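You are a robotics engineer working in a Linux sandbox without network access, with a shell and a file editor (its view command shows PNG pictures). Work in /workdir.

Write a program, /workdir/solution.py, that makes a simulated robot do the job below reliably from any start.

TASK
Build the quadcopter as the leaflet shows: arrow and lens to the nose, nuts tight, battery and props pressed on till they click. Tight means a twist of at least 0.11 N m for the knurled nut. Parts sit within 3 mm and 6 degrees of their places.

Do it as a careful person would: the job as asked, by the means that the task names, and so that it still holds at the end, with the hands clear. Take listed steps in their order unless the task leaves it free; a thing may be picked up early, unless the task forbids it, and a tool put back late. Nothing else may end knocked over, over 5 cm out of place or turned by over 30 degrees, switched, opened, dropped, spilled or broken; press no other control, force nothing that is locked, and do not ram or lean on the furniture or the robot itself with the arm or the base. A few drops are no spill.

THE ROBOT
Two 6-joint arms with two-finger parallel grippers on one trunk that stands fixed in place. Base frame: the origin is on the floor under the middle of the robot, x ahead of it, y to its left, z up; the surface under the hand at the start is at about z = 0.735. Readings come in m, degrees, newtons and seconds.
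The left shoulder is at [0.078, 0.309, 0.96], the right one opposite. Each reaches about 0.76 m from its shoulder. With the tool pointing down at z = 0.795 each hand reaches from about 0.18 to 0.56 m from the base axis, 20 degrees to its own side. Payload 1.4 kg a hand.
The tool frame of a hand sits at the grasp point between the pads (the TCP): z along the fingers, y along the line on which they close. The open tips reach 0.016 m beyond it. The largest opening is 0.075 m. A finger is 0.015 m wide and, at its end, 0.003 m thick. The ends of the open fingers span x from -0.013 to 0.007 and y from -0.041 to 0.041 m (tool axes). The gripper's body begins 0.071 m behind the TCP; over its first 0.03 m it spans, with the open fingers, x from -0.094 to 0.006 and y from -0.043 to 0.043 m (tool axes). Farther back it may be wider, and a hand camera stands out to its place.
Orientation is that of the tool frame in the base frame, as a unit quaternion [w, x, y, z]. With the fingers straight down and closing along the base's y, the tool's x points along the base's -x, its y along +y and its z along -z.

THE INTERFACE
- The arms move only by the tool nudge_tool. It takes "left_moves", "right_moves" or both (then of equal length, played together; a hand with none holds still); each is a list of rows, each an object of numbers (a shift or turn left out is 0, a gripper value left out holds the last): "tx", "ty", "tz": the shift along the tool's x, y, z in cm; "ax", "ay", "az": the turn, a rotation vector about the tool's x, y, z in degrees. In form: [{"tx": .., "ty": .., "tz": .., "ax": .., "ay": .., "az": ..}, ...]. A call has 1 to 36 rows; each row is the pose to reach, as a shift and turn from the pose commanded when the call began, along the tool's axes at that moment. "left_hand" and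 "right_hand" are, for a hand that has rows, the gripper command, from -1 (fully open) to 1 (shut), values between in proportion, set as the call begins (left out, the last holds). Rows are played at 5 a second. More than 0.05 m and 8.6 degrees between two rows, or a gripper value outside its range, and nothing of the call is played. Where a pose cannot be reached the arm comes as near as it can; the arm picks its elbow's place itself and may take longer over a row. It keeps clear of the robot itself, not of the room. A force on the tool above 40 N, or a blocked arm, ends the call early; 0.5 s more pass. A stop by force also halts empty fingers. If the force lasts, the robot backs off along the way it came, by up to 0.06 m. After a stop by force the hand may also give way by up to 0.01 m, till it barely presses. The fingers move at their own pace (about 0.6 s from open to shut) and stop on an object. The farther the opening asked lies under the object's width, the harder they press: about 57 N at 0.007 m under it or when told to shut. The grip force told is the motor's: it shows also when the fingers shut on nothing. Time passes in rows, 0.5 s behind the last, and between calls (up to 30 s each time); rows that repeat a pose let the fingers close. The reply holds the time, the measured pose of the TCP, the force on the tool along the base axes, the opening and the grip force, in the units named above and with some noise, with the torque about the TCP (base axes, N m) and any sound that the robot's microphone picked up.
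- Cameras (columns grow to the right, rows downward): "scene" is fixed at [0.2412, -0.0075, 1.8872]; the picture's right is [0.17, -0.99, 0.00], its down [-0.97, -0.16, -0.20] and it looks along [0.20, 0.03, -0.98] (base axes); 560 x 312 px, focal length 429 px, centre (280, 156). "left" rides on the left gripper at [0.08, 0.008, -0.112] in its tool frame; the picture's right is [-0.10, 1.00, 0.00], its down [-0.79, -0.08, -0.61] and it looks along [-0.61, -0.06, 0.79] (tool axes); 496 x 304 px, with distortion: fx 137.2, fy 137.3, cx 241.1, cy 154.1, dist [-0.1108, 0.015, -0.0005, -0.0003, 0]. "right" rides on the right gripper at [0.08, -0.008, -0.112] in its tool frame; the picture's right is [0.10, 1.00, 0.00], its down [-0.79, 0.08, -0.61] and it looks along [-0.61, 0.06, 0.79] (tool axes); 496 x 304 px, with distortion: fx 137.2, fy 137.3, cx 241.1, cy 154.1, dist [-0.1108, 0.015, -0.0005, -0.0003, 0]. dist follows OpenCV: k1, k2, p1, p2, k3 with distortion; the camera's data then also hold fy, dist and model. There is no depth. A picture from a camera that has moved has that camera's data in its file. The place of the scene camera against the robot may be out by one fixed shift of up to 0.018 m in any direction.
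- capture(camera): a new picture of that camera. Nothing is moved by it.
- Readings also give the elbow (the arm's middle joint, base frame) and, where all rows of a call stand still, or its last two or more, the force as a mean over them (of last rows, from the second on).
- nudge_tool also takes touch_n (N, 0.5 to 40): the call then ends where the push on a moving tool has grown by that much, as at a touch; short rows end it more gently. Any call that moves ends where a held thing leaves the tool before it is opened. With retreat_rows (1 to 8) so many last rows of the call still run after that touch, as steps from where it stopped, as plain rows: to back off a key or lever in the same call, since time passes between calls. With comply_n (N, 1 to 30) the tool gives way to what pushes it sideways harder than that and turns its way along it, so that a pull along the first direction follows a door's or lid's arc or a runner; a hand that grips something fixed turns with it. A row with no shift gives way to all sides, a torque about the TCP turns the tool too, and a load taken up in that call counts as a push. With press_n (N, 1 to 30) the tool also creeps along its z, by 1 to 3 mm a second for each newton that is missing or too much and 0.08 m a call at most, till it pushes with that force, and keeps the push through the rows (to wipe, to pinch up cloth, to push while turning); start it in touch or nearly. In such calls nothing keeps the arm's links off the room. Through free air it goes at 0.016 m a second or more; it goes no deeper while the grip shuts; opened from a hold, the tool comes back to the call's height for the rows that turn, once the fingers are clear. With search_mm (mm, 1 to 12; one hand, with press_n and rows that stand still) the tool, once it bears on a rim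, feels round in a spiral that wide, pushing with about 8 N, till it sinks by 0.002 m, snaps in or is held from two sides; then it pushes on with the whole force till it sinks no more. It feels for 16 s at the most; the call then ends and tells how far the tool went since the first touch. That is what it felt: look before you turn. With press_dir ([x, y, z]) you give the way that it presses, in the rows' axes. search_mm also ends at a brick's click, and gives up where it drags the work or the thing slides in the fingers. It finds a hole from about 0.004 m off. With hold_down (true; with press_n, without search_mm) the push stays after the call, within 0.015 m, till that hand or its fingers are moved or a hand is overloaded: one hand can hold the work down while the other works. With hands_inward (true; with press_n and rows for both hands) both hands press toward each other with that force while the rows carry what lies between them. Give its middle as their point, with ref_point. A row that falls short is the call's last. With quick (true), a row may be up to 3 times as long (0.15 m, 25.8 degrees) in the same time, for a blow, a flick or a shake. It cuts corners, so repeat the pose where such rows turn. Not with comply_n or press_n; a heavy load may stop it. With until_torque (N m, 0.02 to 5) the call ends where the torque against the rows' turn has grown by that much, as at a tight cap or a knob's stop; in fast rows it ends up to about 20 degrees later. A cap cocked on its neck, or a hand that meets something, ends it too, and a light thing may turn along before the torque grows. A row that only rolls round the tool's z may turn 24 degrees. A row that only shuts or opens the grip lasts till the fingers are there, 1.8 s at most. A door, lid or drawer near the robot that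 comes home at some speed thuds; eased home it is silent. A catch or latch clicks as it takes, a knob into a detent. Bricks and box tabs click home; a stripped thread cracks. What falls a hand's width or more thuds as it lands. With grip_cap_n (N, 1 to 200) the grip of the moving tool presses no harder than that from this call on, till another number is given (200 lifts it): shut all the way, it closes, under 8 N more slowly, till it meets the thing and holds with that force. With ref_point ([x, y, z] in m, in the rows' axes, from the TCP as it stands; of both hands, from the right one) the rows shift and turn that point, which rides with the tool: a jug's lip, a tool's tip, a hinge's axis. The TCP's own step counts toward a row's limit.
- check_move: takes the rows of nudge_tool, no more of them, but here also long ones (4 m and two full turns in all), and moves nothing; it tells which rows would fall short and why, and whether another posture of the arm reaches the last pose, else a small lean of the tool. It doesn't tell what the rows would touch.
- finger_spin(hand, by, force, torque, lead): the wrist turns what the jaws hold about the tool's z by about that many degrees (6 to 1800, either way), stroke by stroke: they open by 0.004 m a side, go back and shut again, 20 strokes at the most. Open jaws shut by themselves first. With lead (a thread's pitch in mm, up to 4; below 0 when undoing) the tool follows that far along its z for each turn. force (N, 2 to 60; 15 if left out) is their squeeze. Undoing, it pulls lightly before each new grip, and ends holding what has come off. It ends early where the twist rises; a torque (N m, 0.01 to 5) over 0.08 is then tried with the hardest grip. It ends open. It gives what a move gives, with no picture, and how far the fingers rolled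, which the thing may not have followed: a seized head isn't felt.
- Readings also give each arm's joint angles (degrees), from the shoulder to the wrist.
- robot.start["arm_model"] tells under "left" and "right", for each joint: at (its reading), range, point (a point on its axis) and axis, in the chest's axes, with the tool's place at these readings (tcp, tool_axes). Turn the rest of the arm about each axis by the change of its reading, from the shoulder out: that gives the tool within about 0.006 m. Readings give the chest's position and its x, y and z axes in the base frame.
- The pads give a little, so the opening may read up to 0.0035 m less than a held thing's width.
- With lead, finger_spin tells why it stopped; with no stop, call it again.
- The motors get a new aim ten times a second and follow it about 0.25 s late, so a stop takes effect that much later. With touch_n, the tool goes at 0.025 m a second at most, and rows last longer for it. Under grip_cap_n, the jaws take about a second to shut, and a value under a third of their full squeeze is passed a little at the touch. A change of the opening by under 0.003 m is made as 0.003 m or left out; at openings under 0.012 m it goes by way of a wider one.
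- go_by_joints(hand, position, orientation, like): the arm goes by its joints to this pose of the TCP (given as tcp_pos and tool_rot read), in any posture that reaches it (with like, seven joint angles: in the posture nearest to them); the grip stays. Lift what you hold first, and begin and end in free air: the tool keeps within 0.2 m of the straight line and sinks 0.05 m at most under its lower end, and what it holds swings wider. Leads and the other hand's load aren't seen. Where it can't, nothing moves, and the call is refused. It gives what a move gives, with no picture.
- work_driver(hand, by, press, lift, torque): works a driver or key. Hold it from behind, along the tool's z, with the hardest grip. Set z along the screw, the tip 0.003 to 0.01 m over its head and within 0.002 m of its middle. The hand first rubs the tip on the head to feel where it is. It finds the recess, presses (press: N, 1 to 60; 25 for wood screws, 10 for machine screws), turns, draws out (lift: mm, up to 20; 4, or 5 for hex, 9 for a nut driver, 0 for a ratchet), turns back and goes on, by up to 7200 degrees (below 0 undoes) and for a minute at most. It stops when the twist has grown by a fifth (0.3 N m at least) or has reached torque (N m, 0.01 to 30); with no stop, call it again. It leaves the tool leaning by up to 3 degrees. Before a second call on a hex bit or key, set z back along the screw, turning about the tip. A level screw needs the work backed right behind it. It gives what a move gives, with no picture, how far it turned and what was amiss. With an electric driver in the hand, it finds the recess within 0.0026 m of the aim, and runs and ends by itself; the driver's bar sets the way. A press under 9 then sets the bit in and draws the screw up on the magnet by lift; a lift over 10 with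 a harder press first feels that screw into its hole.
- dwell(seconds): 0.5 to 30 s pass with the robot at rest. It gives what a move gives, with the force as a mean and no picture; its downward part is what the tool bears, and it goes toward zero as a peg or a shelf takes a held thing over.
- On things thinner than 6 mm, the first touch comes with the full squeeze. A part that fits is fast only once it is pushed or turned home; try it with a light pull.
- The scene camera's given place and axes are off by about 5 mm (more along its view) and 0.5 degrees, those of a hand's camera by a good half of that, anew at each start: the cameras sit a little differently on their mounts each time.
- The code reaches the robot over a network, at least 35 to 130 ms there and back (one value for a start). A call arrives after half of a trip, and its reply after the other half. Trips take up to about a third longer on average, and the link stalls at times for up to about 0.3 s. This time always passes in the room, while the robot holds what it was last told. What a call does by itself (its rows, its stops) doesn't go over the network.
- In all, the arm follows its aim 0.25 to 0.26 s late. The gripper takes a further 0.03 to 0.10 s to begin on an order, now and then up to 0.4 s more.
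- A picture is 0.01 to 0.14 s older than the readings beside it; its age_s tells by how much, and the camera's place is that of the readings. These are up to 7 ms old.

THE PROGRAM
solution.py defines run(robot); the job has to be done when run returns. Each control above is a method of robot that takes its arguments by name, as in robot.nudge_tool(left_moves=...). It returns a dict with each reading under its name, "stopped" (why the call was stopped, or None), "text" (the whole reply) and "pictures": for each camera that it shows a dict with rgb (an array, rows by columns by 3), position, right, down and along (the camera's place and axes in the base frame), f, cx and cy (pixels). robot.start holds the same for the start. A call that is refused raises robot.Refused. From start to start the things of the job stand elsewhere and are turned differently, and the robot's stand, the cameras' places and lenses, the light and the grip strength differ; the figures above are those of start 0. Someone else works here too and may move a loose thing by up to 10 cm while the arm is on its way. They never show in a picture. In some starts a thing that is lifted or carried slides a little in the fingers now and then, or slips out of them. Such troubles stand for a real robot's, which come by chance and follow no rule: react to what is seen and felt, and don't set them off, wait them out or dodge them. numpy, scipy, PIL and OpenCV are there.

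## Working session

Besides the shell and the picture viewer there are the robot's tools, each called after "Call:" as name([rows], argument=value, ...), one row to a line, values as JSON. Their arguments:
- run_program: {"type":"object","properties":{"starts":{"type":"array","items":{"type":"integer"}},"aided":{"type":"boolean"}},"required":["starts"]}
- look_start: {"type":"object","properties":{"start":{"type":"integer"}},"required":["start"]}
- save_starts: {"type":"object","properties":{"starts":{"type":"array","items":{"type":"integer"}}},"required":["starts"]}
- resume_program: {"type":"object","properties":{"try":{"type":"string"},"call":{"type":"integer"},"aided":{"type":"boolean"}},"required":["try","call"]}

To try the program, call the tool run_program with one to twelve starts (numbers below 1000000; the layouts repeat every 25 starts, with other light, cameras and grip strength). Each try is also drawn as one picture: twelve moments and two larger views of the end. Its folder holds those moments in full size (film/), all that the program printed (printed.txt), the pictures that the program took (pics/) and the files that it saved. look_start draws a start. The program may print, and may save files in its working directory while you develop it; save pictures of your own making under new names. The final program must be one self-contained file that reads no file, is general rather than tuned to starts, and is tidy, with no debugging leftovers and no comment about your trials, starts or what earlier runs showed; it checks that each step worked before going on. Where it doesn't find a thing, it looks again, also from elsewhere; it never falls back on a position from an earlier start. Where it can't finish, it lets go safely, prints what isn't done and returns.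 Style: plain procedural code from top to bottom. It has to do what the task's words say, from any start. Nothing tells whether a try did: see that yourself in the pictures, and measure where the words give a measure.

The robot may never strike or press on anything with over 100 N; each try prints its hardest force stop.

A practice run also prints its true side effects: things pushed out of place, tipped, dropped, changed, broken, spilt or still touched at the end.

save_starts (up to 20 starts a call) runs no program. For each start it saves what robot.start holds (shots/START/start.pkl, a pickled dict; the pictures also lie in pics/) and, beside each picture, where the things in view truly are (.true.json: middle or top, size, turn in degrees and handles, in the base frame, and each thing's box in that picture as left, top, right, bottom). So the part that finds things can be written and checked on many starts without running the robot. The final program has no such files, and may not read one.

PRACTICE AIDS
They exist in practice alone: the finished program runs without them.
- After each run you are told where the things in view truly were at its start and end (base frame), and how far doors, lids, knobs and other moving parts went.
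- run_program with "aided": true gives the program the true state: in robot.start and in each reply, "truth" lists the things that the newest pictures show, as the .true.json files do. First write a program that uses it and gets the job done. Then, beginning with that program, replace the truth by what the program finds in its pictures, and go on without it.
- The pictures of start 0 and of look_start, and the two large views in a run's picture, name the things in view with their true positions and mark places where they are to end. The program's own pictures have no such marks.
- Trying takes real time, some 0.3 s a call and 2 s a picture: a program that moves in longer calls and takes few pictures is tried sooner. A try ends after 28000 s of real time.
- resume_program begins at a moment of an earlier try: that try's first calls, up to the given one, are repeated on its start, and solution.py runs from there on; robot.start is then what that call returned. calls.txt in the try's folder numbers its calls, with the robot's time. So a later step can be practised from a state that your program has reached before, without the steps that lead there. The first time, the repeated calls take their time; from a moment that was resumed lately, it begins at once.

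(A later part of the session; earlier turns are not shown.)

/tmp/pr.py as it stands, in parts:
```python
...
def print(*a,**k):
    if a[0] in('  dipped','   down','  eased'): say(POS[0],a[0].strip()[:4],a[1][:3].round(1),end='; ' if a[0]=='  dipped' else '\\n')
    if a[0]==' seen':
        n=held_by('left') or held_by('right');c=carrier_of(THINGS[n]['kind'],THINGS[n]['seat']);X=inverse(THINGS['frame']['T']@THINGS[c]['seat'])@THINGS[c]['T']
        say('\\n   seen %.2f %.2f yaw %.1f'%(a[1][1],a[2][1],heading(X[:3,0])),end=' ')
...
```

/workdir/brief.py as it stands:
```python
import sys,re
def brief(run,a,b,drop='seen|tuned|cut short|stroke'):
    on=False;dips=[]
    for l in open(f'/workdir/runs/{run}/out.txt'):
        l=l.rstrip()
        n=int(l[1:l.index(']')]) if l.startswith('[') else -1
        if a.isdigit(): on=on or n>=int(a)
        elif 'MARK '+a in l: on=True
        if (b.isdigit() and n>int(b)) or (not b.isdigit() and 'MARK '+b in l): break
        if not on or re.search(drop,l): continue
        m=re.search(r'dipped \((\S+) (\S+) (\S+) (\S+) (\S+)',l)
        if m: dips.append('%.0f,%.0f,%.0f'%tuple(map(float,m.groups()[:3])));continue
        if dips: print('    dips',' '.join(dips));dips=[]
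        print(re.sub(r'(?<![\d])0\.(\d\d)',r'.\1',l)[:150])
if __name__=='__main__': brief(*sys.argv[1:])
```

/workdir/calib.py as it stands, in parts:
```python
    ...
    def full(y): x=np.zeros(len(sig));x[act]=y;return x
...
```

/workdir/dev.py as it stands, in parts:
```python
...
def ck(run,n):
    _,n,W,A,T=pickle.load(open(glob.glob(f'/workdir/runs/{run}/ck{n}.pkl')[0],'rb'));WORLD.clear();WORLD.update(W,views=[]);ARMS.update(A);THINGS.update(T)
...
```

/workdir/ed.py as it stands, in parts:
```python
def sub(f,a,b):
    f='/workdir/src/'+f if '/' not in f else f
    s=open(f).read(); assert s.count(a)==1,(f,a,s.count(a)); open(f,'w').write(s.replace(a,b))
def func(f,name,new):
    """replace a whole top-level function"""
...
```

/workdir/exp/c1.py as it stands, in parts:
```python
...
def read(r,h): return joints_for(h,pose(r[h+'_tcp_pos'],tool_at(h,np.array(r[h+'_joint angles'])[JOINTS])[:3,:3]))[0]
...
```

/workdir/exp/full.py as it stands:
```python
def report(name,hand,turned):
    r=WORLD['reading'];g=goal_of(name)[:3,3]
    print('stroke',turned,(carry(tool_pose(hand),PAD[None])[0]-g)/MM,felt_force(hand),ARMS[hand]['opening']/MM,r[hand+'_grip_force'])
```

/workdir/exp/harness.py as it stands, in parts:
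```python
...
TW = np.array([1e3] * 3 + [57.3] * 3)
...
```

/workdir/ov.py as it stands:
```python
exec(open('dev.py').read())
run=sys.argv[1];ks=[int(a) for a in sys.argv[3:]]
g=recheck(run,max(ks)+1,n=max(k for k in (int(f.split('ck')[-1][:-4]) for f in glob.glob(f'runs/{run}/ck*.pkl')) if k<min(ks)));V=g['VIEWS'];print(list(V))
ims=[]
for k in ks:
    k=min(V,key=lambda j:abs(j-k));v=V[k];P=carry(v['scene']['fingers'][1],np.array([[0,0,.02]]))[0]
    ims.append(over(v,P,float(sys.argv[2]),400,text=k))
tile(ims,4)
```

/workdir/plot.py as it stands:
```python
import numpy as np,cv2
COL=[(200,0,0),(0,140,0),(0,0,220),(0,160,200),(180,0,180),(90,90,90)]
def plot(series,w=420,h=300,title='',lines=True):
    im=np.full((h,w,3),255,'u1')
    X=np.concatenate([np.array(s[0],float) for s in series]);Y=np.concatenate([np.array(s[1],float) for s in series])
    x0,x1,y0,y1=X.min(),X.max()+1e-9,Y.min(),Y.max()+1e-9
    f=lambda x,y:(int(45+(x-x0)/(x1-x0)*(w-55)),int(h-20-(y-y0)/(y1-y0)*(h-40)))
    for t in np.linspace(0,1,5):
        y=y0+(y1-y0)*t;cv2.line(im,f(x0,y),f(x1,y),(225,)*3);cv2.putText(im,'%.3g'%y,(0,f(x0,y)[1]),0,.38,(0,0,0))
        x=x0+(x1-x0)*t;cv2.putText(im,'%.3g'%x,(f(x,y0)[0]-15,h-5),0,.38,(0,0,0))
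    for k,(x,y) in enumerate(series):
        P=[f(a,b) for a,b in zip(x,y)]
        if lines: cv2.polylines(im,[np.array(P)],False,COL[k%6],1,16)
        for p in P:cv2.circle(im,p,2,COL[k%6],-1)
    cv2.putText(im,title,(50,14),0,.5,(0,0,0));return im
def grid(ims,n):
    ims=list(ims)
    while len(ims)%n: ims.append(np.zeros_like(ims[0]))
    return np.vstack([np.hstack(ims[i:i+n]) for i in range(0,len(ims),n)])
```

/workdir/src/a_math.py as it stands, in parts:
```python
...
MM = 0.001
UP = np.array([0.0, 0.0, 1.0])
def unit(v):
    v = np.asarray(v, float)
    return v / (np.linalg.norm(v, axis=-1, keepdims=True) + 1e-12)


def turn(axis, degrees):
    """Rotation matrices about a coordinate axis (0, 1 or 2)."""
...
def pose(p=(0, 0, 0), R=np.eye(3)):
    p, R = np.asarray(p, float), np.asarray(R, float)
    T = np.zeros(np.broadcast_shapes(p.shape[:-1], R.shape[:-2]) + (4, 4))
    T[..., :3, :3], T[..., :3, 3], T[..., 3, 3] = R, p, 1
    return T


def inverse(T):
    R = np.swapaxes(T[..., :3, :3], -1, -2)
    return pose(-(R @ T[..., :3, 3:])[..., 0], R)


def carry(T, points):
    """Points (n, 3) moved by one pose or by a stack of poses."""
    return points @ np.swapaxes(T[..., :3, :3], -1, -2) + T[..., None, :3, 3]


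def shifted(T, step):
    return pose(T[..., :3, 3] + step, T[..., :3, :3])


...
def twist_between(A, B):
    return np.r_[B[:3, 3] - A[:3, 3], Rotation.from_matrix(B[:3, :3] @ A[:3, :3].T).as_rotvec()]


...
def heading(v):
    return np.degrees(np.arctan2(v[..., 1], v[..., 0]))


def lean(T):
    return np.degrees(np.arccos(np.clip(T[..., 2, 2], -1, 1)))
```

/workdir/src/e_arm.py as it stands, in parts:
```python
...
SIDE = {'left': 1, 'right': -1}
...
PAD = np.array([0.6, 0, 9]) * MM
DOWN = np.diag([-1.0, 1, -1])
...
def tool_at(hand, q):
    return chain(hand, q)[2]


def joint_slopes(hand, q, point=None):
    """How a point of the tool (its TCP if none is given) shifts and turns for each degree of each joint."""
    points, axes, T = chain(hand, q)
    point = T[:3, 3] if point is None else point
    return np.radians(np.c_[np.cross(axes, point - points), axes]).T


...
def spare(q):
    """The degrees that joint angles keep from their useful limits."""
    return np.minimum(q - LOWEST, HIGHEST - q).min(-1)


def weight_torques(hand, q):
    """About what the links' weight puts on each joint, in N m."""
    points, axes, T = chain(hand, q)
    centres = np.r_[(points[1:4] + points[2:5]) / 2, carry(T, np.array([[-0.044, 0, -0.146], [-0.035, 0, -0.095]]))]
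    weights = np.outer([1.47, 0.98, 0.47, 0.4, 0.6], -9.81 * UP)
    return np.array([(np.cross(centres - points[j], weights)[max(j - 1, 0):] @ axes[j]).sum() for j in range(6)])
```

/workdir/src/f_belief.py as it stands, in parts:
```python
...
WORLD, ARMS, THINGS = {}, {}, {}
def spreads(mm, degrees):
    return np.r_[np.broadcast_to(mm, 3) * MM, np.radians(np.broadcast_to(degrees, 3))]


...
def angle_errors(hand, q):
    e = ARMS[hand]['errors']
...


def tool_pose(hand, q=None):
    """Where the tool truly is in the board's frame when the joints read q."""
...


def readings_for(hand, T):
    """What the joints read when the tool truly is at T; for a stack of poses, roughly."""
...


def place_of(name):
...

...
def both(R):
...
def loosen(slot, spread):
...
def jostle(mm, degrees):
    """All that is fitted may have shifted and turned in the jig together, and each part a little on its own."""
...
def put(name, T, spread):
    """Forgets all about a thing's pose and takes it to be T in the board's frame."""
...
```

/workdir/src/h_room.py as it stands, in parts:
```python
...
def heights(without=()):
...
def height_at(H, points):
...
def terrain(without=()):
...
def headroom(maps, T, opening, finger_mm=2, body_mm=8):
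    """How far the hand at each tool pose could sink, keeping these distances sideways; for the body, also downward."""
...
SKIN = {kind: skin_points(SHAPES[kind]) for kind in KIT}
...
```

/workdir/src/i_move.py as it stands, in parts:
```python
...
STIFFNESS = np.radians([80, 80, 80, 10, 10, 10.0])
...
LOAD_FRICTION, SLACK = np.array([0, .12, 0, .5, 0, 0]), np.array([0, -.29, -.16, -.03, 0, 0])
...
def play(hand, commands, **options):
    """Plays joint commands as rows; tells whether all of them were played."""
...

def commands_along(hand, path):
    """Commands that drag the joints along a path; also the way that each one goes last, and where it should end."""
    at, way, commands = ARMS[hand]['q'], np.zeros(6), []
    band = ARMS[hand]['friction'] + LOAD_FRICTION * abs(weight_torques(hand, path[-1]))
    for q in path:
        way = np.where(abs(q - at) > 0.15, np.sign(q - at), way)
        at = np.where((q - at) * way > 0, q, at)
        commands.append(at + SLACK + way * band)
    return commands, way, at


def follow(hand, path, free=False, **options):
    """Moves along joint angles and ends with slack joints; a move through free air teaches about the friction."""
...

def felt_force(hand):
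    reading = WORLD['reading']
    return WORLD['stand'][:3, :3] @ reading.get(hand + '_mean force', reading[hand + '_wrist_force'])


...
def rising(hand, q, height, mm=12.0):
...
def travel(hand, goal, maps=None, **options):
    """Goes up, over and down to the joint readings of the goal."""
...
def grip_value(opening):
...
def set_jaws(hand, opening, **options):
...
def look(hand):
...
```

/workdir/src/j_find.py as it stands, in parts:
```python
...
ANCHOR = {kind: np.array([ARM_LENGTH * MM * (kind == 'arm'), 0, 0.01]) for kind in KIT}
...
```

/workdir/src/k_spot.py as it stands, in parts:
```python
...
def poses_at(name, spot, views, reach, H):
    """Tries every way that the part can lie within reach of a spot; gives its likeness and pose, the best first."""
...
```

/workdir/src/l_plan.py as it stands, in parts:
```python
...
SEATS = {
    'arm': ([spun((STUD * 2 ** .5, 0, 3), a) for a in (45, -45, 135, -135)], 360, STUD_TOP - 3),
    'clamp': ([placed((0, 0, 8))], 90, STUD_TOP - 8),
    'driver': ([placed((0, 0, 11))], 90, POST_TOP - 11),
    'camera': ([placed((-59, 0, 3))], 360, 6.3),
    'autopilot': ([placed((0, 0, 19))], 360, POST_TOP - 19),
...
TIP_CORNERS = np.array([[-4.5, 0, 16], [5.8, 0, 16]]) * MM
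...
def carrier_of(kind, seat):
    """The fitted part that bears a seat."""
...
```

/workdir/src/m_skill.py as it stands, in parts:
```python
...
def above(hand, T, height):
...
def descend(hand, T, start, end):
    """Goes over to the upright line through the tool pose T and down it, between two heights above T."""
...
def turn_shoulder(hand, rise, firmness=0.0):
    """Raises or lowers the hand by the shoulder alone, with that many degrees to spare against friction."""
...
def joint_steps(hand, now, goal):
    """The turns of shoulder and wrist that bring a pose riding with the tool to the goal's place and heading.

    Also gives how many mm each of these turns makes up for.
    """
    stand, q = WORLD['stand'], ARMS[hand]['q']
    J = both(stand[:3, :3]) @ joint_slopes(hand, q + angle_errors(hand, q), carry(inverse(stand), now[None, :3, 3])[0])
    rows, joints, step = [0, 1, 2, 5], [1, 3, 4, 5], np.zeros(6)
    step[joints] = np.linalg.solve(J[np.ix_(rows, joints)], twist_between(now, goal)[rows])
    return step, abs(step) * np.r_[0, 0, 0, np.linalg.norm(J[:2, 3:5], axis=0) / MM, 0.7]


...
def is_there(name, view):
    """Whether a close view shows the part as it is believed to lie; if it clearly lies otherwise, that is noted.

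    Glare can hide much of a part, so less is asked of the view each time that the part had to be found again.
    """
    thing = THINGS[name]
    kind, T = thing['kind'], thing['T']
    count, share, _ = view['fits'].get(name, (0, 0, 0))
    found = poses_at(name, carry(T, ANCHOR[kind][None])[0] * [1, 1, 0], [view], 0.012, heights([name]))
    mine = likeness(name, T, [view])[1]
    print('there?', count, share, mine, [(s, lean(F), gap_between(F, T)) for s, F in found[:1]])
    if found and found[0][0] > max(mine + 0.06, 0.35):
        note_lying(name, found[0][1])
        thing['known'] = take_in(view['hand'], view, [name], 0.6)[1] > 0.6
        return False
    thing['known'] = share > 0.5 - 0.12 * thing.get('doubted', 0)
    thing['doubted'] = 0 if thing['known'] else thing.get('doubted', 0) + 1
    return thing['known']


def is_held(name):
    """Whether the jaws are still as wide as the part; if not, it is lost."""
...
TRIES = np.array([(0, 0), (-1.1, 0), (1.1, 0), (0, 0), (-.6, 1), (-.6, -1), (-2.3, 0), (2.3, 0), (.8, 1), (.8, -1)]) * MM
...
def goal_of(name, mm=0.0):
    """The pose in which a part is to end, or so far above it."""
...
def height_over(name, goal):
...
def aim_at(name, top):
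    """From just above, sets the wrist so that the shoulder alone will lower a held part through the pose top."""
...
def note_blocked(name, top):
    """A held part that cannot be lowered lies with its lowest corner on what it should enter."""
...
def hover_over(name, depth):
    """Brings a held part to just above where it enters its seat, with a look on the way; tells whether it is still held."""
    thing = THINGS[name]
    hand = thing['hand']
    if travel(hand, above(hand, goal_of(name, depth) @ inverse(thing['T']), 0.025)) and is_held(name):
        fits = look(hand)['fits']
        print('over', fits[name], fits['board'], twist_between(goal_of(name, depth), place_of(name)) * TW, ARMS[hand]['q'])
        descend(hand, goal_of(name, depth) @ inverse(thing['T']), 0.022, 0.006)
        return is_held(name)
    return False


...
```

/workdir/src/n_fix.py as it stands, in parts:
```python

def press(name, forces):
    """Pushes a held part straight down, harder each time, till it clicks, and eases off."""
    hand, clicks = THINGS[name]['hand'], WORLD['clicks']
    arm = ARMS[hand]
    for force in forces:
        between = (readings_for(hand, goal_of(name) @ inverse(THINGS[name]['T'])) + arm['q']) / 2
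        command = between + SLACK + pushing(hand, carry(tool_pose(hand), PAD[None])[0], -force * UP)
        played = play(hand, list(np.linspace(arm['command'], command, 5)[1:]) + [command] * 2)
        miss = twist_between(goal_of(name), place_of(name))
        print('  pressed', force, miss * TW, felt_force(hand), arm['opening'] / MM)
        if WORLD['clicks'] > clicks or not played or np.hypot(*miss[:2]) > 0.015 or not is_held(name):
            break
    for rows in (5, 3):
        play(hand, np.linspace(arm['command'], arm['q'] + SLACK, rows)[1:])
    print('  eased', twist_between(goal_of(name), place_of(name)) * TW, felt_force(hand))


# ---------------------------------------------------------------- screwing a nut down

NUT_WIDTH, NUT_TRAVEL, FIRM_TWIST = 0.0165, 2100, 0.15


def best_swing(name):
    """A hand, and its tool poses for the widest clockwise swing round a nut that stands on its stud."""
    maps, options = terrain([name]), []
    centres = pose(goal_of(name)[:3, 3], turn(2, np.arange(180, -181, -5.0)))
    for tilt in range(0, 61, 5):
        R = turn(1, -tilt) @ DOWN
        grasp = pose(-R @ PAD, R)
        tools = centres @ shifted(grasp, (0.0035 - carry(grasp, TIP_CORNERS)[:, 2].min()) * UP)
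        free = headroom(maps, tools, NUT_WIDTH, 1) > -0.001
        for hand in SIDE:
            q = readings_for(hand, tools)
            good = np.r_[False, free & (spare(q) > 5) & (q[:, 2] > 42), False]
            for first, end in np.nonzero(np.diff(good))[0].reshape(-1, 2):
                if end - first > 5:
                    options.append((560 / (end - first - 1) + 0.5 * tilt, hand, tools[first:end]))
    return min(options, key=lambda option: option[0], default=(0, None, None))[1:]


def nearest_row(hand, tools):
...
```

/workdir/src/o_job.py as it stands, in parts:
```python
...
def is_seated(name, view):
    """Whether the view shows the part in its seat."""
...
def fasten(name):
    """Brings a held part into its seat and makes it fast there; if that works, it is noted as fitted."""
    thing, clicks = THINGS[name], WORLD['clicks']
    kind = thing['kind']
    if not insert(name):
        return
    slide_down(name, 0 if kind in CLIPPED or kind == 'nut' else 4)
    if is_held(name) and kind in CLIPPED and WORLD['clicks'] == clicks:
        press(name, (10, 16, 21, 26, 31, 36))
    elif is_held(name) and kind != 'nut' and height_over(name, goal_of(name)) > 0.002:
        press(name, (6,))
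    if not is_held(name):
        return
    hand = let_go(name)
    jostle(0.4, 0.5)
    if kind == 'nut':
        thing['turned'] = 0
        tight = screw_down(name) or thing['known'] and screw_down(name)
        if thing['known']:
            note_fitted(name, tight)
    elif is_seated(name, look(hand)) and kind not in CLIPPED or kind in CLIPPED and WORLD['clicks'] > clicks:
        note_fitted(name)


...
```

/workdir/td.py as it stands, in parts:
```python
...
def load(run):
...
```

```bash
cd /workdir; cat src/k_spot.py; cat ed.py; python3 - <<'E'
import re,glob,numpy as np
for f in sorted(glob.glob('runs/021_start*/out.txt')):
    B=[];T=[]
    for l in open(f):
        m=re.search(r' seen \(\S+ \S+ \S+\) \(\S+ (\S+)',l)
        if m: B.append(float(m[1]))
        m=re.search(r'there\? \S+ (\S+) (\S+)',l)
        if m: T.append((float(m[1]),float(m[2])))
    T=np.array(T);ok=T[:,0]>.5
    print(f[9:17],np.percentile(B,[0,10,50,90]).round(2),'likeness when share>.5',np.sort(T[ok,1])[:8],np.median(T[ok,1]))
E
```

```text
LYING = {kind: [shifted(T, -carry(T, ANCHOR[kind][None])[0] * [1, 1, 0])
                for T in (rested(kind, pose(R=R)) for R in LOOKS[kind][3])] for kind in LOOKS}


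def standing_about(name):
    """The shapes and poses of the other things that are known and not held."""
    return [(SHAPES[thing['kind']], thing['T']) for other, thing in THINGS.items()
            if other != name and thing['known'] and not thing['hand']]


def likely_spots(name, views, count):
    """Places on the table where the views show the part's telling colour."""
    colour = LOOKS[THINGS[name]['kind']][0]
    centre, cell, size = np.array([-0.01, 0, 0.008]), 0.003, (146, 426)
    if colour not in TINTS:
        return [STAND * [1, 1, 0]]
    total, weights = 0, 0.3
    for view in views:
        image, weight = ground_picture(view, centre, cell, size, standing_about(name))
        total, weights = total + tint_score(image, colour).clip(0) * weight, weights + weight
    scores = cv2.GaussianBlur(total / weights, (0, 0), 2) - 0.05
    return [ground_grid(centre, cell, size)[spot] * [1, 1, 0] for spot in peaks(scores, count, 8)]


def best_views(views, point, count):
    """The views that show the ground round a point best."""
    worth = [ground_picture(view, point, 0.003, (16, 16), [])[1].mean() for view in views]
    return [views[i] for i in np.argsort(worth)[::-1][:count] if worth[i] > 0.25 * max(worth) > 0]


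def refined(name, T, views, H):
    """The pose near T at which the part rests on the heights H and suits the views, and how well its edges do."""
    kind = THINGS[name]['kind']
    for spread in (spreads((2.5, 2.5, 1), (3, 3, 4)), spreads((1, 1, .5), (1.5, 1.5, 2))):
        if kind != 'clamp' or np.linalg.norm((T[:3, 3] - STAND)[:2]) > 0.012:
            T = rested(kind, T, H)
        L = lever(carry(T, SHAPES[kind]['middle'][None])[0], T[:3, 3])
        P, merit = L @ np.diag(spread ** 2) @ L.T, 0
        for view in views:
            scene = {**{key: value for key, value in view['scene'].items() if key not in THINGS},
                     **dict(enumerate(standing_about(name))), name: (SHAPES[kind], T)}
            S = np.diag(np.r_[spreads(.6, .5), .2] ** 2)
            S[:6, :6] += P
            fit = fit_outlines(view, scene, [name], S, ARMS[view['hand']]['errors'][SWELL])
            if fit and fit[2][0] > 6:
                T = nudged(T, P @ np.linalg.solve(S, fit[0])[:6])
                P = P - P @ np.linalg.solve(np.eye(7) + fit[1] @ S, fit[1])[:6, :6] @ P
                merit += fit[2][0] * (fit[3][0] - 0.4) - fit[4] / 2
    return T, merit


def likeness(name, T, views):
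    """How well the views show the part at T: the score, and its share of a perfect one."""
    shape = SHAPES[THINGS[name]['kind']]
    middle, cell = carry(T, shape['middle'][None])[0], 0.0012
    size = fft.next_fast_len(int(2.6 * shape['radius'] / cell) + 16)
    outcomes = [match(shape, [T], [view], middle, cell, size + size % 2, standing_about(name)) for view in views]
    score = sum(best_shifts(scores, cell, 0.0018)[0][0] for scores, _ in outcomes)
    return score, score / (3 + sum(perfect[0] for _, perfect in outcomes))


def may_balance(kind, T, H):
    """Whether a part lies so near to an edge of the board that it may or may not have tipped over it."""
    ground = height_at(H, carry(T, SKIN[kind]))
    return bool(ground.min() < 0 and ground.max() == 0 and gap_between(rested(kind, T, H), T)[1] > 8)


def poses_at(name, spot, views, reach, H):
    """Tries every way that the part can lie within reach of a spot; gives its likeness and pose, the best first."""
    kind = THINGS[name]['kind']
    shape, symmetry = SHAPES[kind], LOOKS[kind][2]
    views = best_views(views, spot, 3)
    if not views:
        return []
    extent = np.linalg.norm(shape['points'] - ANCHOR[kind], axis=1).max()
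    cell, step = np.clip(extent / 16, 0.0012, 0.0028), np.clip(0.7 / extent, 6, 15)
    size = 2 * fft.next_fast_len(int((1.15 * extent + reach) / cell) + 4)
    ground = shifted(np.eye(4), spot + UP * min(height_at(H, spot), 0))
    if kind == 'clamp':
        ground[2, 3] = 0.005
    found = []
    for lying in LYING[kind]:
        poses = ground @ pose(R=turn(2, np.arange(0, symmetry, step))) @ lying
        scores, perfect = match(shape, poses, views, carry(poses[0], ANCHOR[kind][None])[0], cell, size,
                                standing_about(name))
        scores, shifts = best_shifts(scores, cell, reach)
        tops = (scores >= np.roll(scores, 1)) & (scores >= np.roll(scores, -1))
        tops = [i for i in np.argsort(-scores) if tops[i]][:4 if kind in ('autopilot', 'camera') else 2]
        found += [(scores[i], shifted(poses[i], shifts[i])) for i in tops]
    least = max(0.75 * max(score for score, _ in found), 0)
    found = [refined(name, T, views, ground) for score, T in found if score > least
             for ground in [H] + [None] * may_balance(kind, T, H)]
    found = [(likeness(name, T, views), T, merit) for T, merit in found]
    found.sort(key=lambda f: -(0.12 * f[0][0] + f[2]) * (1 + 0.1 * f[1][2, 2]))
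    return [(share, T) for (_, share), T, _ in found]


def note_lying(name, T):
    """Takes a loose part to be at T; one that stands on level ground is known to touch it all round."""
    put(name, T, spreads(1, 2))
    rest = rested(THINGS[name]['kind'], T, heights([name]))
    if lean(rest) < 0.2 and lean(T) < 5 and min(abs(rest[2, 3]), abs(rest[2, 3] - TABLE_TOP)) < 0.0003:
        learn(thing_slopes(name)[2:5], twist_between(T, rest)[2:5], spreads(.15, .25)[2:5])


def find_parts(views):
    """Looks in the views for every part whose place is not known; tells whether all are known now."""
    for kind in LOOKS:
        missing = [name for name, thing in THINGS.items() if thing['kind'] == kind and not thing['known']]
        tried = []
        while missing:
            name, H = missing.pop(0), heights()
            outcomes = [(likeness(name, T, best_views(views, T[:3, 3], 3))[1], T) for _, T in tried]
            for spot in likely_spots(name, views, 6):
                if all(np.linalg.norm(spot - other) > 0.012 for other, _ in tried) and all(o[0] < 0.4 for o in outcomes):
                    for share, T in poses_at(name, spot, views, LOOKS[kind][1] * MM, H)[:1]:
                        tried.append((spot, T))
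                        outcomes.append((share, T))
            share, T = max(outcomes, key=lambda o: o[0], default=(0, None))
            if share > 0.2:
                note_lying(name, T)
    return all(thing['known'] for thing in THINGS.values())


def look_round(point, distance=0.09):
    """Pictures of a place from two sides, by the hand that is nearer to it."""
    hand = 'left' if carry(inverse(WORLD['stand']), point[None])[0, 1] > 0 else 'right'
    views, maps = [], terrain()
    for swing in (30, -30):
        q = viewing_angles(hand, point * [1, 1, 0], distance, maps, swing, 15)
        if q is not None and travel(hand, q, maps):
            views.append(look(hand))
    return views


def find_again(name):
    """Forgets where a part is and looks for it: near its last place first, then everywhere and from close by."""
    thing = THINGS[name]
    last = carry(place_of(name), ANCHOR[thing['kind']][None])[0]
    thing.update(known=False, hand=None, placed=False)
    if thing.get('seen'):
        find_parts(look_round(last))
    for shift in (0.02, -0.04):
        if not thing['known']:
            views = survey(shift)
            find_parts(views)
            for spot in likely_spots(name, views, 3):
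                if not thing['known']:
                    find_parts(look_round(spot))
    return thing['known']
def sub(f,a,b):
    f='/workdir/src/'+f if '/' not in f else f
    s=open(f).read(); assert s.count(a)==1,(f,a,s.count(a)); open(f,'w').write(s.replace(a,b))
def func(f,name,new):
    """replace a whole top-level function"""
    import re
    f='/workdir/src/'+f if '/' not in f else f
    s=open(f).read();m=re.search(r'^def %s\(.*?(?=^\S|\Z)'%name,s.replace('\n)','\n )'),re.S|re.M)
    i=s.index('def %s('%name);j=i+1
    m=re.search(r'\n\n\n(?=\S)',s[i:]);j=i+m.start()+1 if m else len(s)
    open(f,'w').write(s[:i]+new.strip('\n')+'\n'+s[j:] if new.strip() else s[:i]+s[j+2:])
start100 [0.2  0.24 0.79 0.85] likeness when share>.5 [0.17 0.27 0.29 0.33 0.4  0.42 0.49 0.54] 0.61
start101 [0.66 0.76 0.81 0.87] likeness when share>.5 [0.36 0.51 0.52 0.53 0.57 0.6  0.63 0.63] 0.68
start102 [0.74 0.75 0.8  0.86] likeness when share>.5 [0.27 0.39 0.39 0.41 0.42 0.42 0.46 0.47] 0.59
start103 [0.66 0.68 0.75 0.86] likeness when share>.5 [0.12 0.13 0.13 0.14 0.14 0.14 0.14 0.14] 0.54
start104 [0.56 0.63 0.74 0.82] likeness when share>.5 [0.18 0.29 0.32 0.33 0.36 0.38 0.4  0.42] 0.52
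start105 [0.15 0.19 0.22 0.84] likeness when share>.5 [0.24 0.49 0.49 0.57 0.58 0.59 0.6  0.64] 0.73
start106 [0.63 0.66 0.71 0.82] likeness when share>.5 [0.24 0.32 0.33 0.36 0.39 0.4  0.41 0.41] 0.62
start107 [0.59 0.74 0.8  0.87] likeness when share>.5 [0.23 0.27 0.32 0.35 0.36 0.37 0.43 0.45] 0.55
```

```bash
cd /workdir; cp -r src src_021; python3 - <<'E'
from ed import *
func('i_move.py','commands_along','''
def friction_band(hand, q):
    return ARMS[hand]['friction'] + LOAD_FRICTION * abs(weight_torques(hand, q))


def commands_along(hand, path):
    """Commands that drag the joints along a path; also the way that each one goes last, and where it should end.

    A joint that has nothing to do keeps its command, so that it cannot creep away.
    """
    at, way, commands, band = ARMS[hand]['q'], np.zeros(6), [], friction_band(hand, path[-1])
    kept = (ARMS[hand]['command'] - SLACK - at).clip(-0.7 * band, 0.7 * band)
    for q in path:
        way = np.where(abs(q - at) > 0.15, np.sign(q - at), way)
        at = np.where((q - at) * way > 0, q, at)
        commands.append(at + SLACK + np.where(way, way * band, kept))
    return commands, way, at + kept * (way == 0)
''')
sub('i_move.py','''def felt_force(hand):''','''def slopes_at(hand, point):
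    """How a point that rides with the tool shifts and turns, in the board's frame, for each degree of each joint."""
    stand, q = WORLD['stand'], ARMS[hand]['q']
    return both(stand[:3, :3]) @ joint_slopes(hand, q + angle_errors(hand, q), carry(inverse(stand), point[None])[0])


def felt_force(hand):''')
sub('m_skill.py','''    stand, q = WORLD['stand'], ARMS[hand]['q']
    J = both(stand[:3, :3]) @ joint_slopes(hand, q + angle_errors(hand, q), carry(inverse(stand), now[None, :3, 3])[0])
    rows, joints, step = [0, 1, 2, 5], [1, 3, 4, 5], np.zeros(6)
''','''    J, rows, joints, step = slopes_at(hand, now[:3, 3]), [0, 1, 2, 5], [1, 3, 4, 5], np.zeros(6)
''')
func('m_skill.py','pushing','''
def bearing_down(slopes):
    """By how much the joints' commands must lead for each newton with which a point with these slopes bears down."""
    return -np.degrees(slopes[2]) / STIFFNESS
''')
sub('m_skill.py','''    thing['known'] = share > 0.5 - 0.12 * thing.get('doubted', 0)
''','''    thing['known'] = min(share, (share + mine) / 1.45) > 0.5 - 0.1 * thing.get('doubted', 0)
''')
sub('m_skill.py','''    found = poses_at(name, carry(T, ANCHOR[kind][None])[0] * [1, 1, 0], [view], 0.012, heights([name]))
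''','''    if share > 0.55 and T[2, 3] > 0.022 and lean(T) < 20:
        return True
    found = poses_at(name, carry(T, ANCHOR[kind][None])[0] * [1, 1, 0], [view], 0.012, heights([name]))
''')
func('m_skill.py','insert','''
def has_entered(name, top):
    """Whether a held part has sunk below the pose top, and not beside what it should enter."""
    miss = place_of(name)[:3, 3] - top[:3, 3]
    return miss[2] < -0.003 and np.hypot(*miss[:2]) < 0.0065


def rubbing_ways(name):
    """The level steps of a held part for a degree of the first joint, and for one of the wrist that lifts it."""
    J = slopes_at(THINGS[name]['hand'], place_of(name)[:3, 3])
    return J[:3, 0] * [1, 1, 0], J[:3, 3] * [1, 1, 0] * np.sign(J[2, 3])


def rub(name, top, middle):
    """Rubs a part that bears on a shaft from side to side of a middle, while the wrist swings it on, till it sinks."""
    hand = THINGS[name]['hand']
    arm, J, (across, onward) = ARMS[hand], slopes_at(hand, top[:3, 3]), rubbing_ways(name)
    lead, degree = SLACK + 2 * bearing_down(J), np.linalg.norm(across)
    command, drag = arm['q'] + lead, 0.4
    centre = arm['q'][0] - (place_of(name)[:3, 3] - middle) @ across / degree ** 2
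    for i in range(22):
        side, ahead = (-1) ** i, (place_of(name) - top)[:3, 3] @ unit(onward)
        if height_over(name, top) < -0.003 or ahead > 0.004 or not is_held(name):
            break
        command[0] = centre + side * (0.0042 / degree + drag)
        command[1] = arm['q'][1] + lead[1] + friction_band(hand, arm['q'])[1]
        command[3] += 0.22 * np.sign(J[2, 3])
        play(hand, [(arm['command'] + command) / 2] + [command.copy()] * 2)
        reached = side * (place_of(name)[:3, 3] - middle) @ across / degree
        drag = np.clip(drag + 0.6 * (0.0042 - reached) / degree, 0.15, 1.3)
        print('    rub', reached / MM * side, (place_of(name) - top)[:3, 3] @ unit(onward) / MM, height_over(name, top) / MM, drag, felt_force(hand))
    play(hand, [arm['q'] + SLACK] * 2)


def insert(name):
    """Brings a held part over its seat and into it, trying round about if need be; tells whether it has entered."""
    hand, kind = THINGS[name]['hand'], THINGS[name]['kind']
    if not hover_over(name, SEATS[kind][2]):
        return False
    for i, offset in enumerate(TRIES):
        view, top = look(hand), goal_of(name, SEATS[kind][2])
        print(' seen', view['fits'][name], view['fits']['board'], offset)
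        aim = shifted(top, turn(2, heading(top[:3, 3] - view['T'][:3, 3]))[:, :2] @ offset)
        aim_at(name, shifted(aim, -0.003 * unit(rubbing_ways(name)[1])) if 'prop' in kind and i else aim)
        for firmness in (0.3, 0.8):
            if is_held(name) and height_over(name, top) > -0.003:
                turn_shoulder(hand, -height_over(name, top) - 0.005, firmness)
                print('  dipped', twist_between(top, place_of(name)) * TW, felt_force(hand))
        if is_held(name) and height_over(name, top) > -0.003:
            note_blocked(name, top)
            if 'prop' in kind:
                rub(name, goal_of(name, SEATS[kind][2]), aim[:3, 3])
        if not is_held(name) or has_entered(name, top):
            return is_held(name)
        turn_shoulder(hand, 0.005 - height_over(name, top), 0.1)
    return False
''')
sub('m_skill.py','''    if travel(hand, above(hand, goal_of(name, depth) @ inverse(thing['T']), 0.025)) and is_held(name):
        fits''','''    if 'prop' in thing['kind']:
        motor_arm = carrier_of(thing['kind'], thing['seat'])
        loosen(THINGS[motor_arm]['slot'], spreads((.2, .2, 0), (0, 0, 1)))
    if travel(hand, above(hand, goal_of(name, depth) @ inverse(thing['T']), 0.025)) and is_held(name):
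        fits''')
open('src/n_fix.py','w').write('''

def press(name, forces):
    """Pushes a held part straight down and eases off again, harder each time, till it clicks.

    The shoulder cannot keep up the harder pushes, so their peak is brief.
    """
    hand, clicks = THINGS[name]['hand'], WORLD['clicks']
    arm = ARMS[hand]
    for force in forces:
        between = (readings_for(hand, goal_of(name) @ inverse(THINGS[name]['T'])) + arm['q']) / 2 + SLACK
        lead = bearing_down(slopes_at(hand, carry(tool_pose(hand), PAD[None])[0]))
        steady = min(force, 9.5 / lead[1])
        pushes = np.r_[np.linspace(0, steady, 5)[1:], force, force, np.linspace(steady, 0, 4)]
        play(hand, between + np.outer(pushes, lead), quick=True)
        miss = twist_between(goal_of(name), place_of(name))
        print('  pressed', force, steady, miss * TW, felt_force(hand), arm['opening'] / MM)
        if WORLD['clicks'] > clicks or np.hypot(*miss[:2]) > 0.008 or not is_held(name):
            break
    play(hand, [arm['q'] + SLACK] * 2)


# ---------------------------------------------------------------- screwing a nut down

NUT_WIDTH, NUT_GAP, NUT_TRAVEL = 0.0165, 0.024, 2000
WRIST_DELAY = np.array([0, 0, 0, .44, .44, .44])


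def arc_poses(name, arc, angles):
    """Tool poses on an arc round a nut's stud."""
    return pose(goal_of(name)[:3, 3], turn(2, angles)) @ arc['grasp']


def arc_angle(arc):
    return heading((tool_pose(arc['hand']) @ inverse(arc['grasp']))[:3, 0])


def arc_miss(name, arc):
    """How far the tool is off its arc: toward the stud, sideways and upward."""
    return (inverse(pose(goal_of(name)[:3, 3], turn(2, arc_angle(arc)))) @ tool_pose(arc['hand']) - arc['grasp'])[:3, 3]


def best_arc(name):
    """A hand, its grasp on a nut, and the angles between which it best swings round the stud clockwise."""
    maps, angles, options = terrain([name]), np.arange(180, -181, -5.0), []
    for tilt in range(0, 61, 5):
        R = turn(1, -tilt) @ DOWN
        grasp = pose(-R @ PAD, R)
        grasp = shifted(grasp, (0.0035 - carry(grasp, TIP_CORNERS)[:, 2].min()) * UP)
        tools = arc_poses(name, {'grasp': grasp}, angles)
        free = headroom(maps, tools, NUT_WIDTH, 1) > -0.001
        for hand in SIDE:
            q = readings_for(hand, tools)
            for elbow, cost in ((58, 0), (48, 3), (38, 8)):
                good = np.r_[False, free & (spare(q) > 5) & (q[:, 2] > elbow), False]
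                for first, end in np.nonzero(np.diff(good))[0].reshape(-1, 2):
                    if end - first > 5:
                        options.append((450 / (end - first - 1) + 0.5 * tilt + cost,
                                        {'hand': hand, 'grasp': grasp, 'start': angles[first], 'end': angles[end - 1]}))
    return min(options, key=lambda option: option[0], default=(0, None))[1]


def swing(name, arc, to, opening, sweep=0.016, **options):
    """Sets the jaws and swings along the arc to an angle, bearing down a little if they grip; gives the degrees turned.

    The wrist answers later than the shoulder, so it is told earlier, and moves the fingertips by at most the sweep a row.
    """
    hand, before, grips = arc['hand'], arc_angle(arc), opening < NUT_WIDTH
    angles = np.linspace(before, to, 2 + int(abs(to - before) / 4))
    q = np.array([readings_for(hand, T) for T in shifted(arc_poses(name, arc, angles), (not grips) * MM * UP)])
    sweeps = [np.linalg.norm(joint_slopes(hand, a)[:3, 3:] @ (b - a)[3:]) for a, b in zip(q, q[1:])]
    along = np.r_[0, np.cumsum(np.maximum(sweeps, abs(np.diff(angles)) * MM))]
    rows = np.arange(3 + int(along[-1] / sweep))
    speeds = np.r_[0, np.minimum(rows + 1, rows[::-1] + 1).clip(0, 3), 0]
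    path = np.array([np.interp(np.cumsum(speeds) / speeds.sum(), along / along[-1], joint) for joint in q.T]).T
    commands = np.array(commands_along(hand, path)[0])
    commands[1:-1] += WRIST_DELAY * np.gradient(path, axis=0)[1:-1]
    for i, newtons in enumerate(grips * 0.6 * speeds):
        point = carry(tool_at(hand, path[i]), PAD[None])[0]
        commands[i] += newtons * bearing_down(joint_slopes(hand, path[i], point))
    commands[0] = ARMS[hand]['command']
    play(hand, commands, quick=True, **{hand + '_hand': grip_value(opening)}, **options)
    return before - arc_angle(arc)


def reach_round(name, arc):
    """Puts open jaws round a nut on its stud, at the start of an arc; tells whether they are there."""
    hand, shift = arc['hand'], np.zeros(3)
    for _ in range(4):
        if not travel(hand, above(hand, arc_poses(name, arc, arc['start']), 0.03), **{hand + '_hand': grip_value(NUT_GAP)}):
            continue
        fits = look(hand)['fits']
        aim = arc_poses(name, arc, arc['start'])
        descend(hand, shifted(aim, shift), 0.029, 0.001)
        miss = aim[:3, 3] - tool_pose(hand)[:3, 3]
        print('round', hand, arc['start'] - arc['end'], 180 - lean(aim), -miss / MM, fits['board'], ARMS[hand]['q'])
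        if abs(miss[2]) < 0.004 and np.hypot(*miss[:2]) < 0.005:
            return True
        shift = shift + 0.6 * miss.clip(-0.004, 0.004) * [1, 1, 0]
        follow(hand, rising(hand, ARMS[hand]['q'], 0.03 + miss[2], 8))
    return False


def resists(name, arc):
    """Whether a gripped nut holds the wrist back when it is turned on a little."""
    hand = arc['hand']
    turned = swing(name, arc, arc_angle(arc) - 8, 0, 0.004)
    lag = abs(ARMS[hand]['command'] - ARMS[hand]['q'])[5] - ARMS[hand]['friction'][5]
    print('  resists?', turned, lag, ARMS[hand]['command'] - ARMS[hand]['q'], WORLD['reading'][hand + '_ft_torque'], felt_force(hand))
    play(hand, [(ARMS[hand]['command'] + ARMS[hand]['q'] + SLACK) / 2] + [ARMS[hand]['q'] + SLACK] * 2)
    return lag > 1.3


def turn_nut(name, arc):
    """Spins a nut down with a light grip and the last turn with a hard one; stops when it is tight or not met."""
    thing, hand, resisted = THINGS[name], arc['hand'], 0
    for _ in range(90):
        if thing['turned'] < NUT_TRAVEL - 300:
            turned = swing(name, arc, arc['end'], NUT_WIDTH - 0.003)
        else:
            turned = swing(name, arc, arc['end'], 0, 0.011, until_torque=0.15)
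        stopped = 'torque' in WORLD['stopped']
        report(name, arc, turned)
        if WORLD['reading'][hand + '_grip_force'] < 4 or ARMS[hand]['opening'] < 0.011:
            return False
        thing['turned'] += turned
        if arc_angle(arc) < arc['end'] + 10 and not stopped:
            resisted = 0
        elif resists(name, arc):
            resisted = resisted + 1 if turned < 30 else 1
        if resisted > 1 or thing['turned'] > NUT_TRAVEL + 1500:
            return resisted > 1
        if resisted:
            set_jaws(hand, NUT_GAP)
        near_start = arc_angle(arc) > arc['start'] - 25
        swing(name, arc, (arc['start'] + arc['end']) / 2 if near_start else arc['start'], NUT_GAP)
        miss = arc_miss(name, arc)
        print('  back', miss / MM)
        if not -0.003 < miss[2] < 0.005 or np.hypot(*miss[:2]) > 0.006:
            return False
    return False


def screw_down(name):
    """Screws down a nut that has been set on its stud; tells whether it is tight. One that is not there counts as lost."""
    thing, arc, tight = THINGS[name], best_arc(name), False
    thing['turned'] = 0
    for _ in range(6 if arc else 0):
        hand, before = arc['hand'], thing['turned']
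        if reach_round(name, arc):
            tight = turn_nut(name, arc)
            set_jaws(hand, NUT_GAP)
            follow(hand, rising(hand, ARMS[hand]['q'], 0.035, 8))
        jostle(0.7, 1.5)
        put(name, goal_of(name, np.clip(4.5 - thing['turned'] / 450, 0, 4.5)), spreads((1, 1, 1.5), .3))
        view = look(hand)
        is_seated(name, view)
        thing['known'] = thing['turned'] > before or view['fits'][name][1] > 0.4 or thing['turned'] > 360
        if tight or not thing['known'] or thing['turned'] > NUT_TRAVEL + 1500:
            break
    return tight
''')
sub('o_job.py','''press(name, (10, 16, 21, 26, 31, 36))''','''press(name, (16, 24, 31, 38, 44))''')
sub('o_job.py','''        thing['turned'] = 0
        tight = screw_down(name) or thing['known'] and screw_down(name)
''','''        tight = screw_down(name)
''')
open('exp/full.py','w').write('''def report(name,arc,turned):
    r=WORLD['reading'];hand=arc['hand']
    print('stroke',THINGS[name]['turned'],turned,arc_miss(name,arc)/MM,felt_force(hand),ARMS[hand]['opening']/MM,r[hand+'_grip_force'],(ARMS[hand]['command']-ARMS[hand]['q'])[5])
''')
E
grep -n "pushing" src/*
```

```text
(no output)
```

```bash
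cd /workdir; tail -n 14 runs/021_start100/out.txt | cut -c1-220; echo; python3 odd.py "" 021_start102 021_start101 021_start103 | cut -c1-700; tail -n 12 runs/021_start102/out.txt | cut -c1-220
```

```text
[653]   dipped (2.3 3.6 -0.40 -9.8 25 0.32) (-1.1 -0.81 1.4)
[655]  seen (1.9 0.17 0.00) (1162 0.25 29) (0.00 -0.00)
[659]   tuned 4 (0.25 0.26 0.07) (0.60 0.67 3.7 -11.0 26 0.12)
[660]   dipped (1.9 0.11 1.4 -11.0 26 0.12) (0.48 -0.49 1.1)
[661]   dipped (2.9 1.1 0.20 -10.8 25 0.15) (-0.41 -1.2 1.2)
[662] NOPLAN nut 2 right
[662] NOPLAN nut 2 right
[662] NOPLAN nut 2 right
[662] NOPLAN nut 2 right
[662] NOPLAN nut 2 right
[662] NOPLAN nut 2 right
[662] MARK end t=1522 real=3422
[664] Not done: nut 1, nut 2, nut 3, nut 4, battery, green prop 1, green prop 2, orange prop 1, orange prop 2.
[664] real 3453 s cpu 178 s

== 021_start102
   arm 1@40: |nut 2 r~2 w16 t5/5 |nut 4 r~2 w16 t10/10 |l w16 t20/20 D1
   arm 4@146: |l~2 w16 t3/10 |r w16 t30/30 D3
   clamp@197: |r w46 t20/20 ?199(.62 .27 .25 1.8 3.9 1.7) D1
   camera@247: |r w20 t35/35 ?250(.49 .61 .59 .39 .20 3.2) |r w20 t35/35 ?256(.47 .60 .59 .21 1.6 6.8) D2
   nut 2@389: |r w16 t25/25 D1 R(220 10.0 z12.2) S454(.31 (-.11 -.59 -.00 -.01 -.00 -.45))
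   nut 3@455: |r w16 t0/0 ?457(.50 .45 .45 .13 .53 16.8) |r w16 t5/5 |l w16 t40/50 L.35 |l w16 t41/50 D20 NOPLAN@580 ?585(.13 -.18 ) |l~2 w16 t20/20 |r w16 t40/50 L.39 |r w16 t42/49 slid@654 D20 NOPLAN@703 NOPLAN@703 NOPLAN@703 NOPLAN@703
   end@703: Not done: nut 3, nut 4, battery, green prop 1, green prop 2, orange prop 1, orange prop 2.
== 021_start101
   arm 1@40: |nut 3 l~2 w16 t15/15 |l~2 w28 t25/25 |l w16 t25/25 D1
   arm 4@150: |l~2 w16 t0/0 |r w16 t20/20 D1
   nut 1@324: |r w16 t30/30 D1 R(120 30 z2.8) T@352[the held thing left the tool] R(125 30 z3.3)
   nut 2@419: |r w16 t40/40 D1 R(110 40 z2.8) S456(.54 (.29 -1.5 2.7 -.00 -.01 -2.0))
   end@553: Not done: nut 2, nut 3, nut 4, battery, green prop 1, green prop 2, orange prop 1, orange prop 2.
== 021_start103
   arm 1@39: |driver l~2 w44 t3/5 |green prop 1 r~2 w14 t46/45 |l~2 w28 t27/40 ?73(.37 .19 .51 .45 26 28) |l w16 t40/40 slid@93 slid@103 slid@112 D7
   arm 2@127: |l~2 w16 t10/10 |r w16 t35/35 D3
   arm 4@198: |l~2 w16 t0/0 |l w16 t35/35 ?214(.53 .13 .30 5.8 167 130) LOST@223 |l w16 t35/35 ?229(.52 .12 .31 6.3 175 142) LOST@238 |l w16 t35/35 ?244(.53 .14 .32 6.2 176 144) LOST@253 |l w16 t35/35 ?259(.50 .14 .30 5.7 168 130) LOST@268 |l w16 t35/35 ?274(.52 .14 .32 6.6 175 143) LOST@283 |l w16 t35/35 ?289(.54 .14 .33 6.4 176 144) LOST@298 |l w16 t35/35 ?304(.52 .13 .31 6.7 176 144) LOST@313 |l w16 t35/35 ?319(.56 .
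   clamp@379: |l w13 t30/30 ?381(.15 -.30 ) |l w46 t26/30 D2
   autopilot@493: |l~2 w41 t17/10 T@502[the held thing left the tool] LOST@503 |l~2 w41 t29/20 |l w41 t35/35 ?523(.58 .22 .23 1.1 .47 1.1) L.43 |l w41 t35/35 D3
   deck@551: |r~2 w44 t40/40 |l w44 t35/35 ?570(.48 .52 .52 .14 .53 .38) |l w44 t35/35 ?576(.48 .53 .53 .12 .23 .25) L.49 |l w44 t35/35 D2
   nut 1@599: |l w16 t40/40 D2 R(110 40 z1.9) S635(.25 (.20 -.32 -.00 -.00 .02 .43)) NOPLAN@719 |l~2 w16 t35/35 ?763(.04 -.20 ) |l~2 w12 t49/49 ?811(.01 -.22 ) |l~2 w16 t35/35 ?855(.00 -.24 ) |l~2 w16 t40/40 ?903(.23 -.22 ) |r w16 t45/45 ?954(.00 -.21 ) |l w16 t40/40 ?961(.04 -.22 ) |l~2502 w12 t44/44 ?1009(.00 -.23 ) NOPLAN@1093
   end@1094: Not done: nut 1, nut 2, nut 3, nut 4, battery, green prop 1, green prop 2, orange prop 1, orange prop 2.
[697]   dipped (-1.3 1.0 0.14 14.1 3.4 -0.16) (0.69 -0.39 1.2)
[699]  seen (27 0.59 0.14) (937 0.85 3.4) (0.00 -0.00)
[700]   tuned 1 (0.33 0.09 0.41) (2.0 0.18 6.8 14.6 1.0 0.26)
[701]   dipped (0.25 0.95 0.50 14.9 2.1 0.14) (-1.2 0.49 2.8)
[702]   dipped (0.13 1.0 1.4 15.7 2.2 0.23) (-2.4 -0.03 4.4)
[703] NOPLAN nut 3 right
[703] NOPLAN nut 3 right
[703] NOPLAN nut 3 right
[703] NOPLAN nut 3 right
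[703] MARK end t=1678 real=3932
[705] Not done: nut 3, nut 4, battery, green prop 1, green prop 2, orange prop 1, orange prop 2.
[705] real 3969 s cpu 550 s
```

```bash
cd /workdir; cat > /tmp/pd.py <<'E'
exec(open('dev.py').read())
ck('021_start102',703)
name='nut 3';print(THINGS[name]['hand'],THINGS[name]['T'],ARMS['right']['q'])
_,n,W,A,T=pickle.load(open('runs/021_start102/ck703.pkl','rb'))
hand, T, maps = THINGS[name]['hand'], place_of(name), terrain()
print(180-lean(tool_pose(hand)),T[:3,3])
T = shifted(T, -carry(T, SKIN[THINGS[name]['kind']])[:, 2].min() * UP)
steps = np.mgrid[-0.3:0.3:0.02, -0.4:0.4:0.02, 0:1].reshape(3, -1).T
R=[]
for step in steps:
    there = shifted(T, step)
    tool, under = there @ inverse(THINGS[name]['T']), height_at(maps[8], carry(there, SKIN[THINGS[name]['kind']]))
    R.append((not under.any(),spare(readings_for(hand, tool)),headroom(maps, tool, THINGS[name]['width'])))
R=np.array(R);ok=(R[:,0]>0)&(R[:,1]>3);print(ok.sum(),R[ok,2].max()*1e3)
E
python3 /tmp/pd.py; python3 brief.py 021_start102 455 490 | cut -c1-200;  python3 brief.py 021_start102 585 625 | cut -c1-200
```

```text
right [[-0.17 -0.62  0.77 -0.01]
 [-0.97  0.26 -0.    0.  ]
 [-0.2  -0.75 -0.64  0.02]
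 [ 0.    0.    0.    1.  ]] [  1.66  52.57 104.45  18.94  21.9   94.36]
65.75549191867069 [-0.03 -0.03  0.06]
128 -48.57081394963207
[455] MARK nut 3 t=1044 real=2222
[455] PLAN nut 3 right (-29 -29) 1 1.6 16.5 .04 .01
[457] there? 20 .50 .45 ((.45 .13 (.53 16.8)))
[461] PLAN nut 3 right (-29 -29) 1 1.6 16.5 5.0 5.0
[463] there? 26 .99 .46 ((.45 .13 (.17 30)))
[469] PLAN nut 3 left (-29 29) 1 3.1 16.5 40 50
[472] there? 33 .70 .60 ((.60 .26 (8.6 136)))
[475] down (1.6 4.3 -3.6 .31 .08 .26) (-.62 .69 .59) gap 12.0 (46 50 88 15.8 59 -53)
[476] down (-.20 2.7 -3.2 .43 .34 .38) (.21 -1.3 .80) gap 12.0 (46 50 88 15.6 59 -53)
[477] down (1.6 1.8 -3.5 .51 -.04 .17) (-.53 .59 1.6) gap 12.0 (46 50 88 15.4 59 -53)
[482] lifted (26 .35 2.2) (-.60 -.02 .21 .08 -.04 .08) 14.8 (3.2 .66)
[482] PLAN nut 3 left (-29 29) 1 2.0 16.5 41 50
[485] over (26 .37 2.1) (785 .78 5.2) (-1.4 -2.5 24 .47 -.06 -.54) (24 57 74 41 43 100)
[585] there? 22 .13 -.18 ()
[590] PLAN nut 3 left False 2 3.6 16.5 20 20
[593] there? 19.8 .56 .59 ((.57 .17 (10.6 110)))
[596] down (.98 2.5 -1.8 .23 -.00 .11) (.19 .10 .90) gap 16.0 (34 59 66 36 89 4.3)
[597] down (-1.0 2.4 -2.0 .26 .23 .29) (-1.7 -.02 1.5) gap 16.0 (34 59 65 36 89 4.0)
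[598] down (4.3 -.87 -1.8 -.33 -.69 .28) (-2.1 1.2 2.6) gap 16.0 (34 59 66 37 89 4.0)
[603] lifted (18.7 .86 2.0) (-.70 -.00 .17 .08 -.14 .16) 14.8 (3.9 .32)
[608] there? 19.5 1.00 .53 ((.56 .08 (10.6 91)))
[608] PLAN nut 3 right (-29 29) 1 2.8 16.5 40 50
[611] there? 29 .64 .47 ((.45 .17 (8.1 95)))
[614] down (-.17 -1.0 -2.5 -.50 .33 -.14) (-1.4 -.62 .58) gap 16.0 (46 38 113 -8.5 65 -23)
[615] down (-2.1 -2.7 -2.3 -.72 .53 -.15) (-.52 -.01 1.2) gap 16.0 (46 38 113 -8.7 65 -23)
[616] down (-.27 -.12 -2.3 -.14 .43 .09) (.47 .21 1.7) gap 16.0 (46 38 113 -8.2 65 -23)
[621] lifted (28 .39 .14) (-.49 .02 .22 -.06 -.05 -.09) 14.8 (3.2 .63)
[621] PLAN nut 3 right (-29 -29) 1 2.2 16.5 42 49
[624] over (27 .53 .06) (850 .84 6.9) (-1.5 1.6 24 -.22 .55 .15) (4.7 41 107 26 39 97)
```

```bash
cd /workdir; git init -q 2>/dev/null; python3 ov.py 021_start102 0.06 457 463 465 467 472 474 482 593 603 608 611 621 2>&1 | tail -3
```

```text
[457, 459]
```

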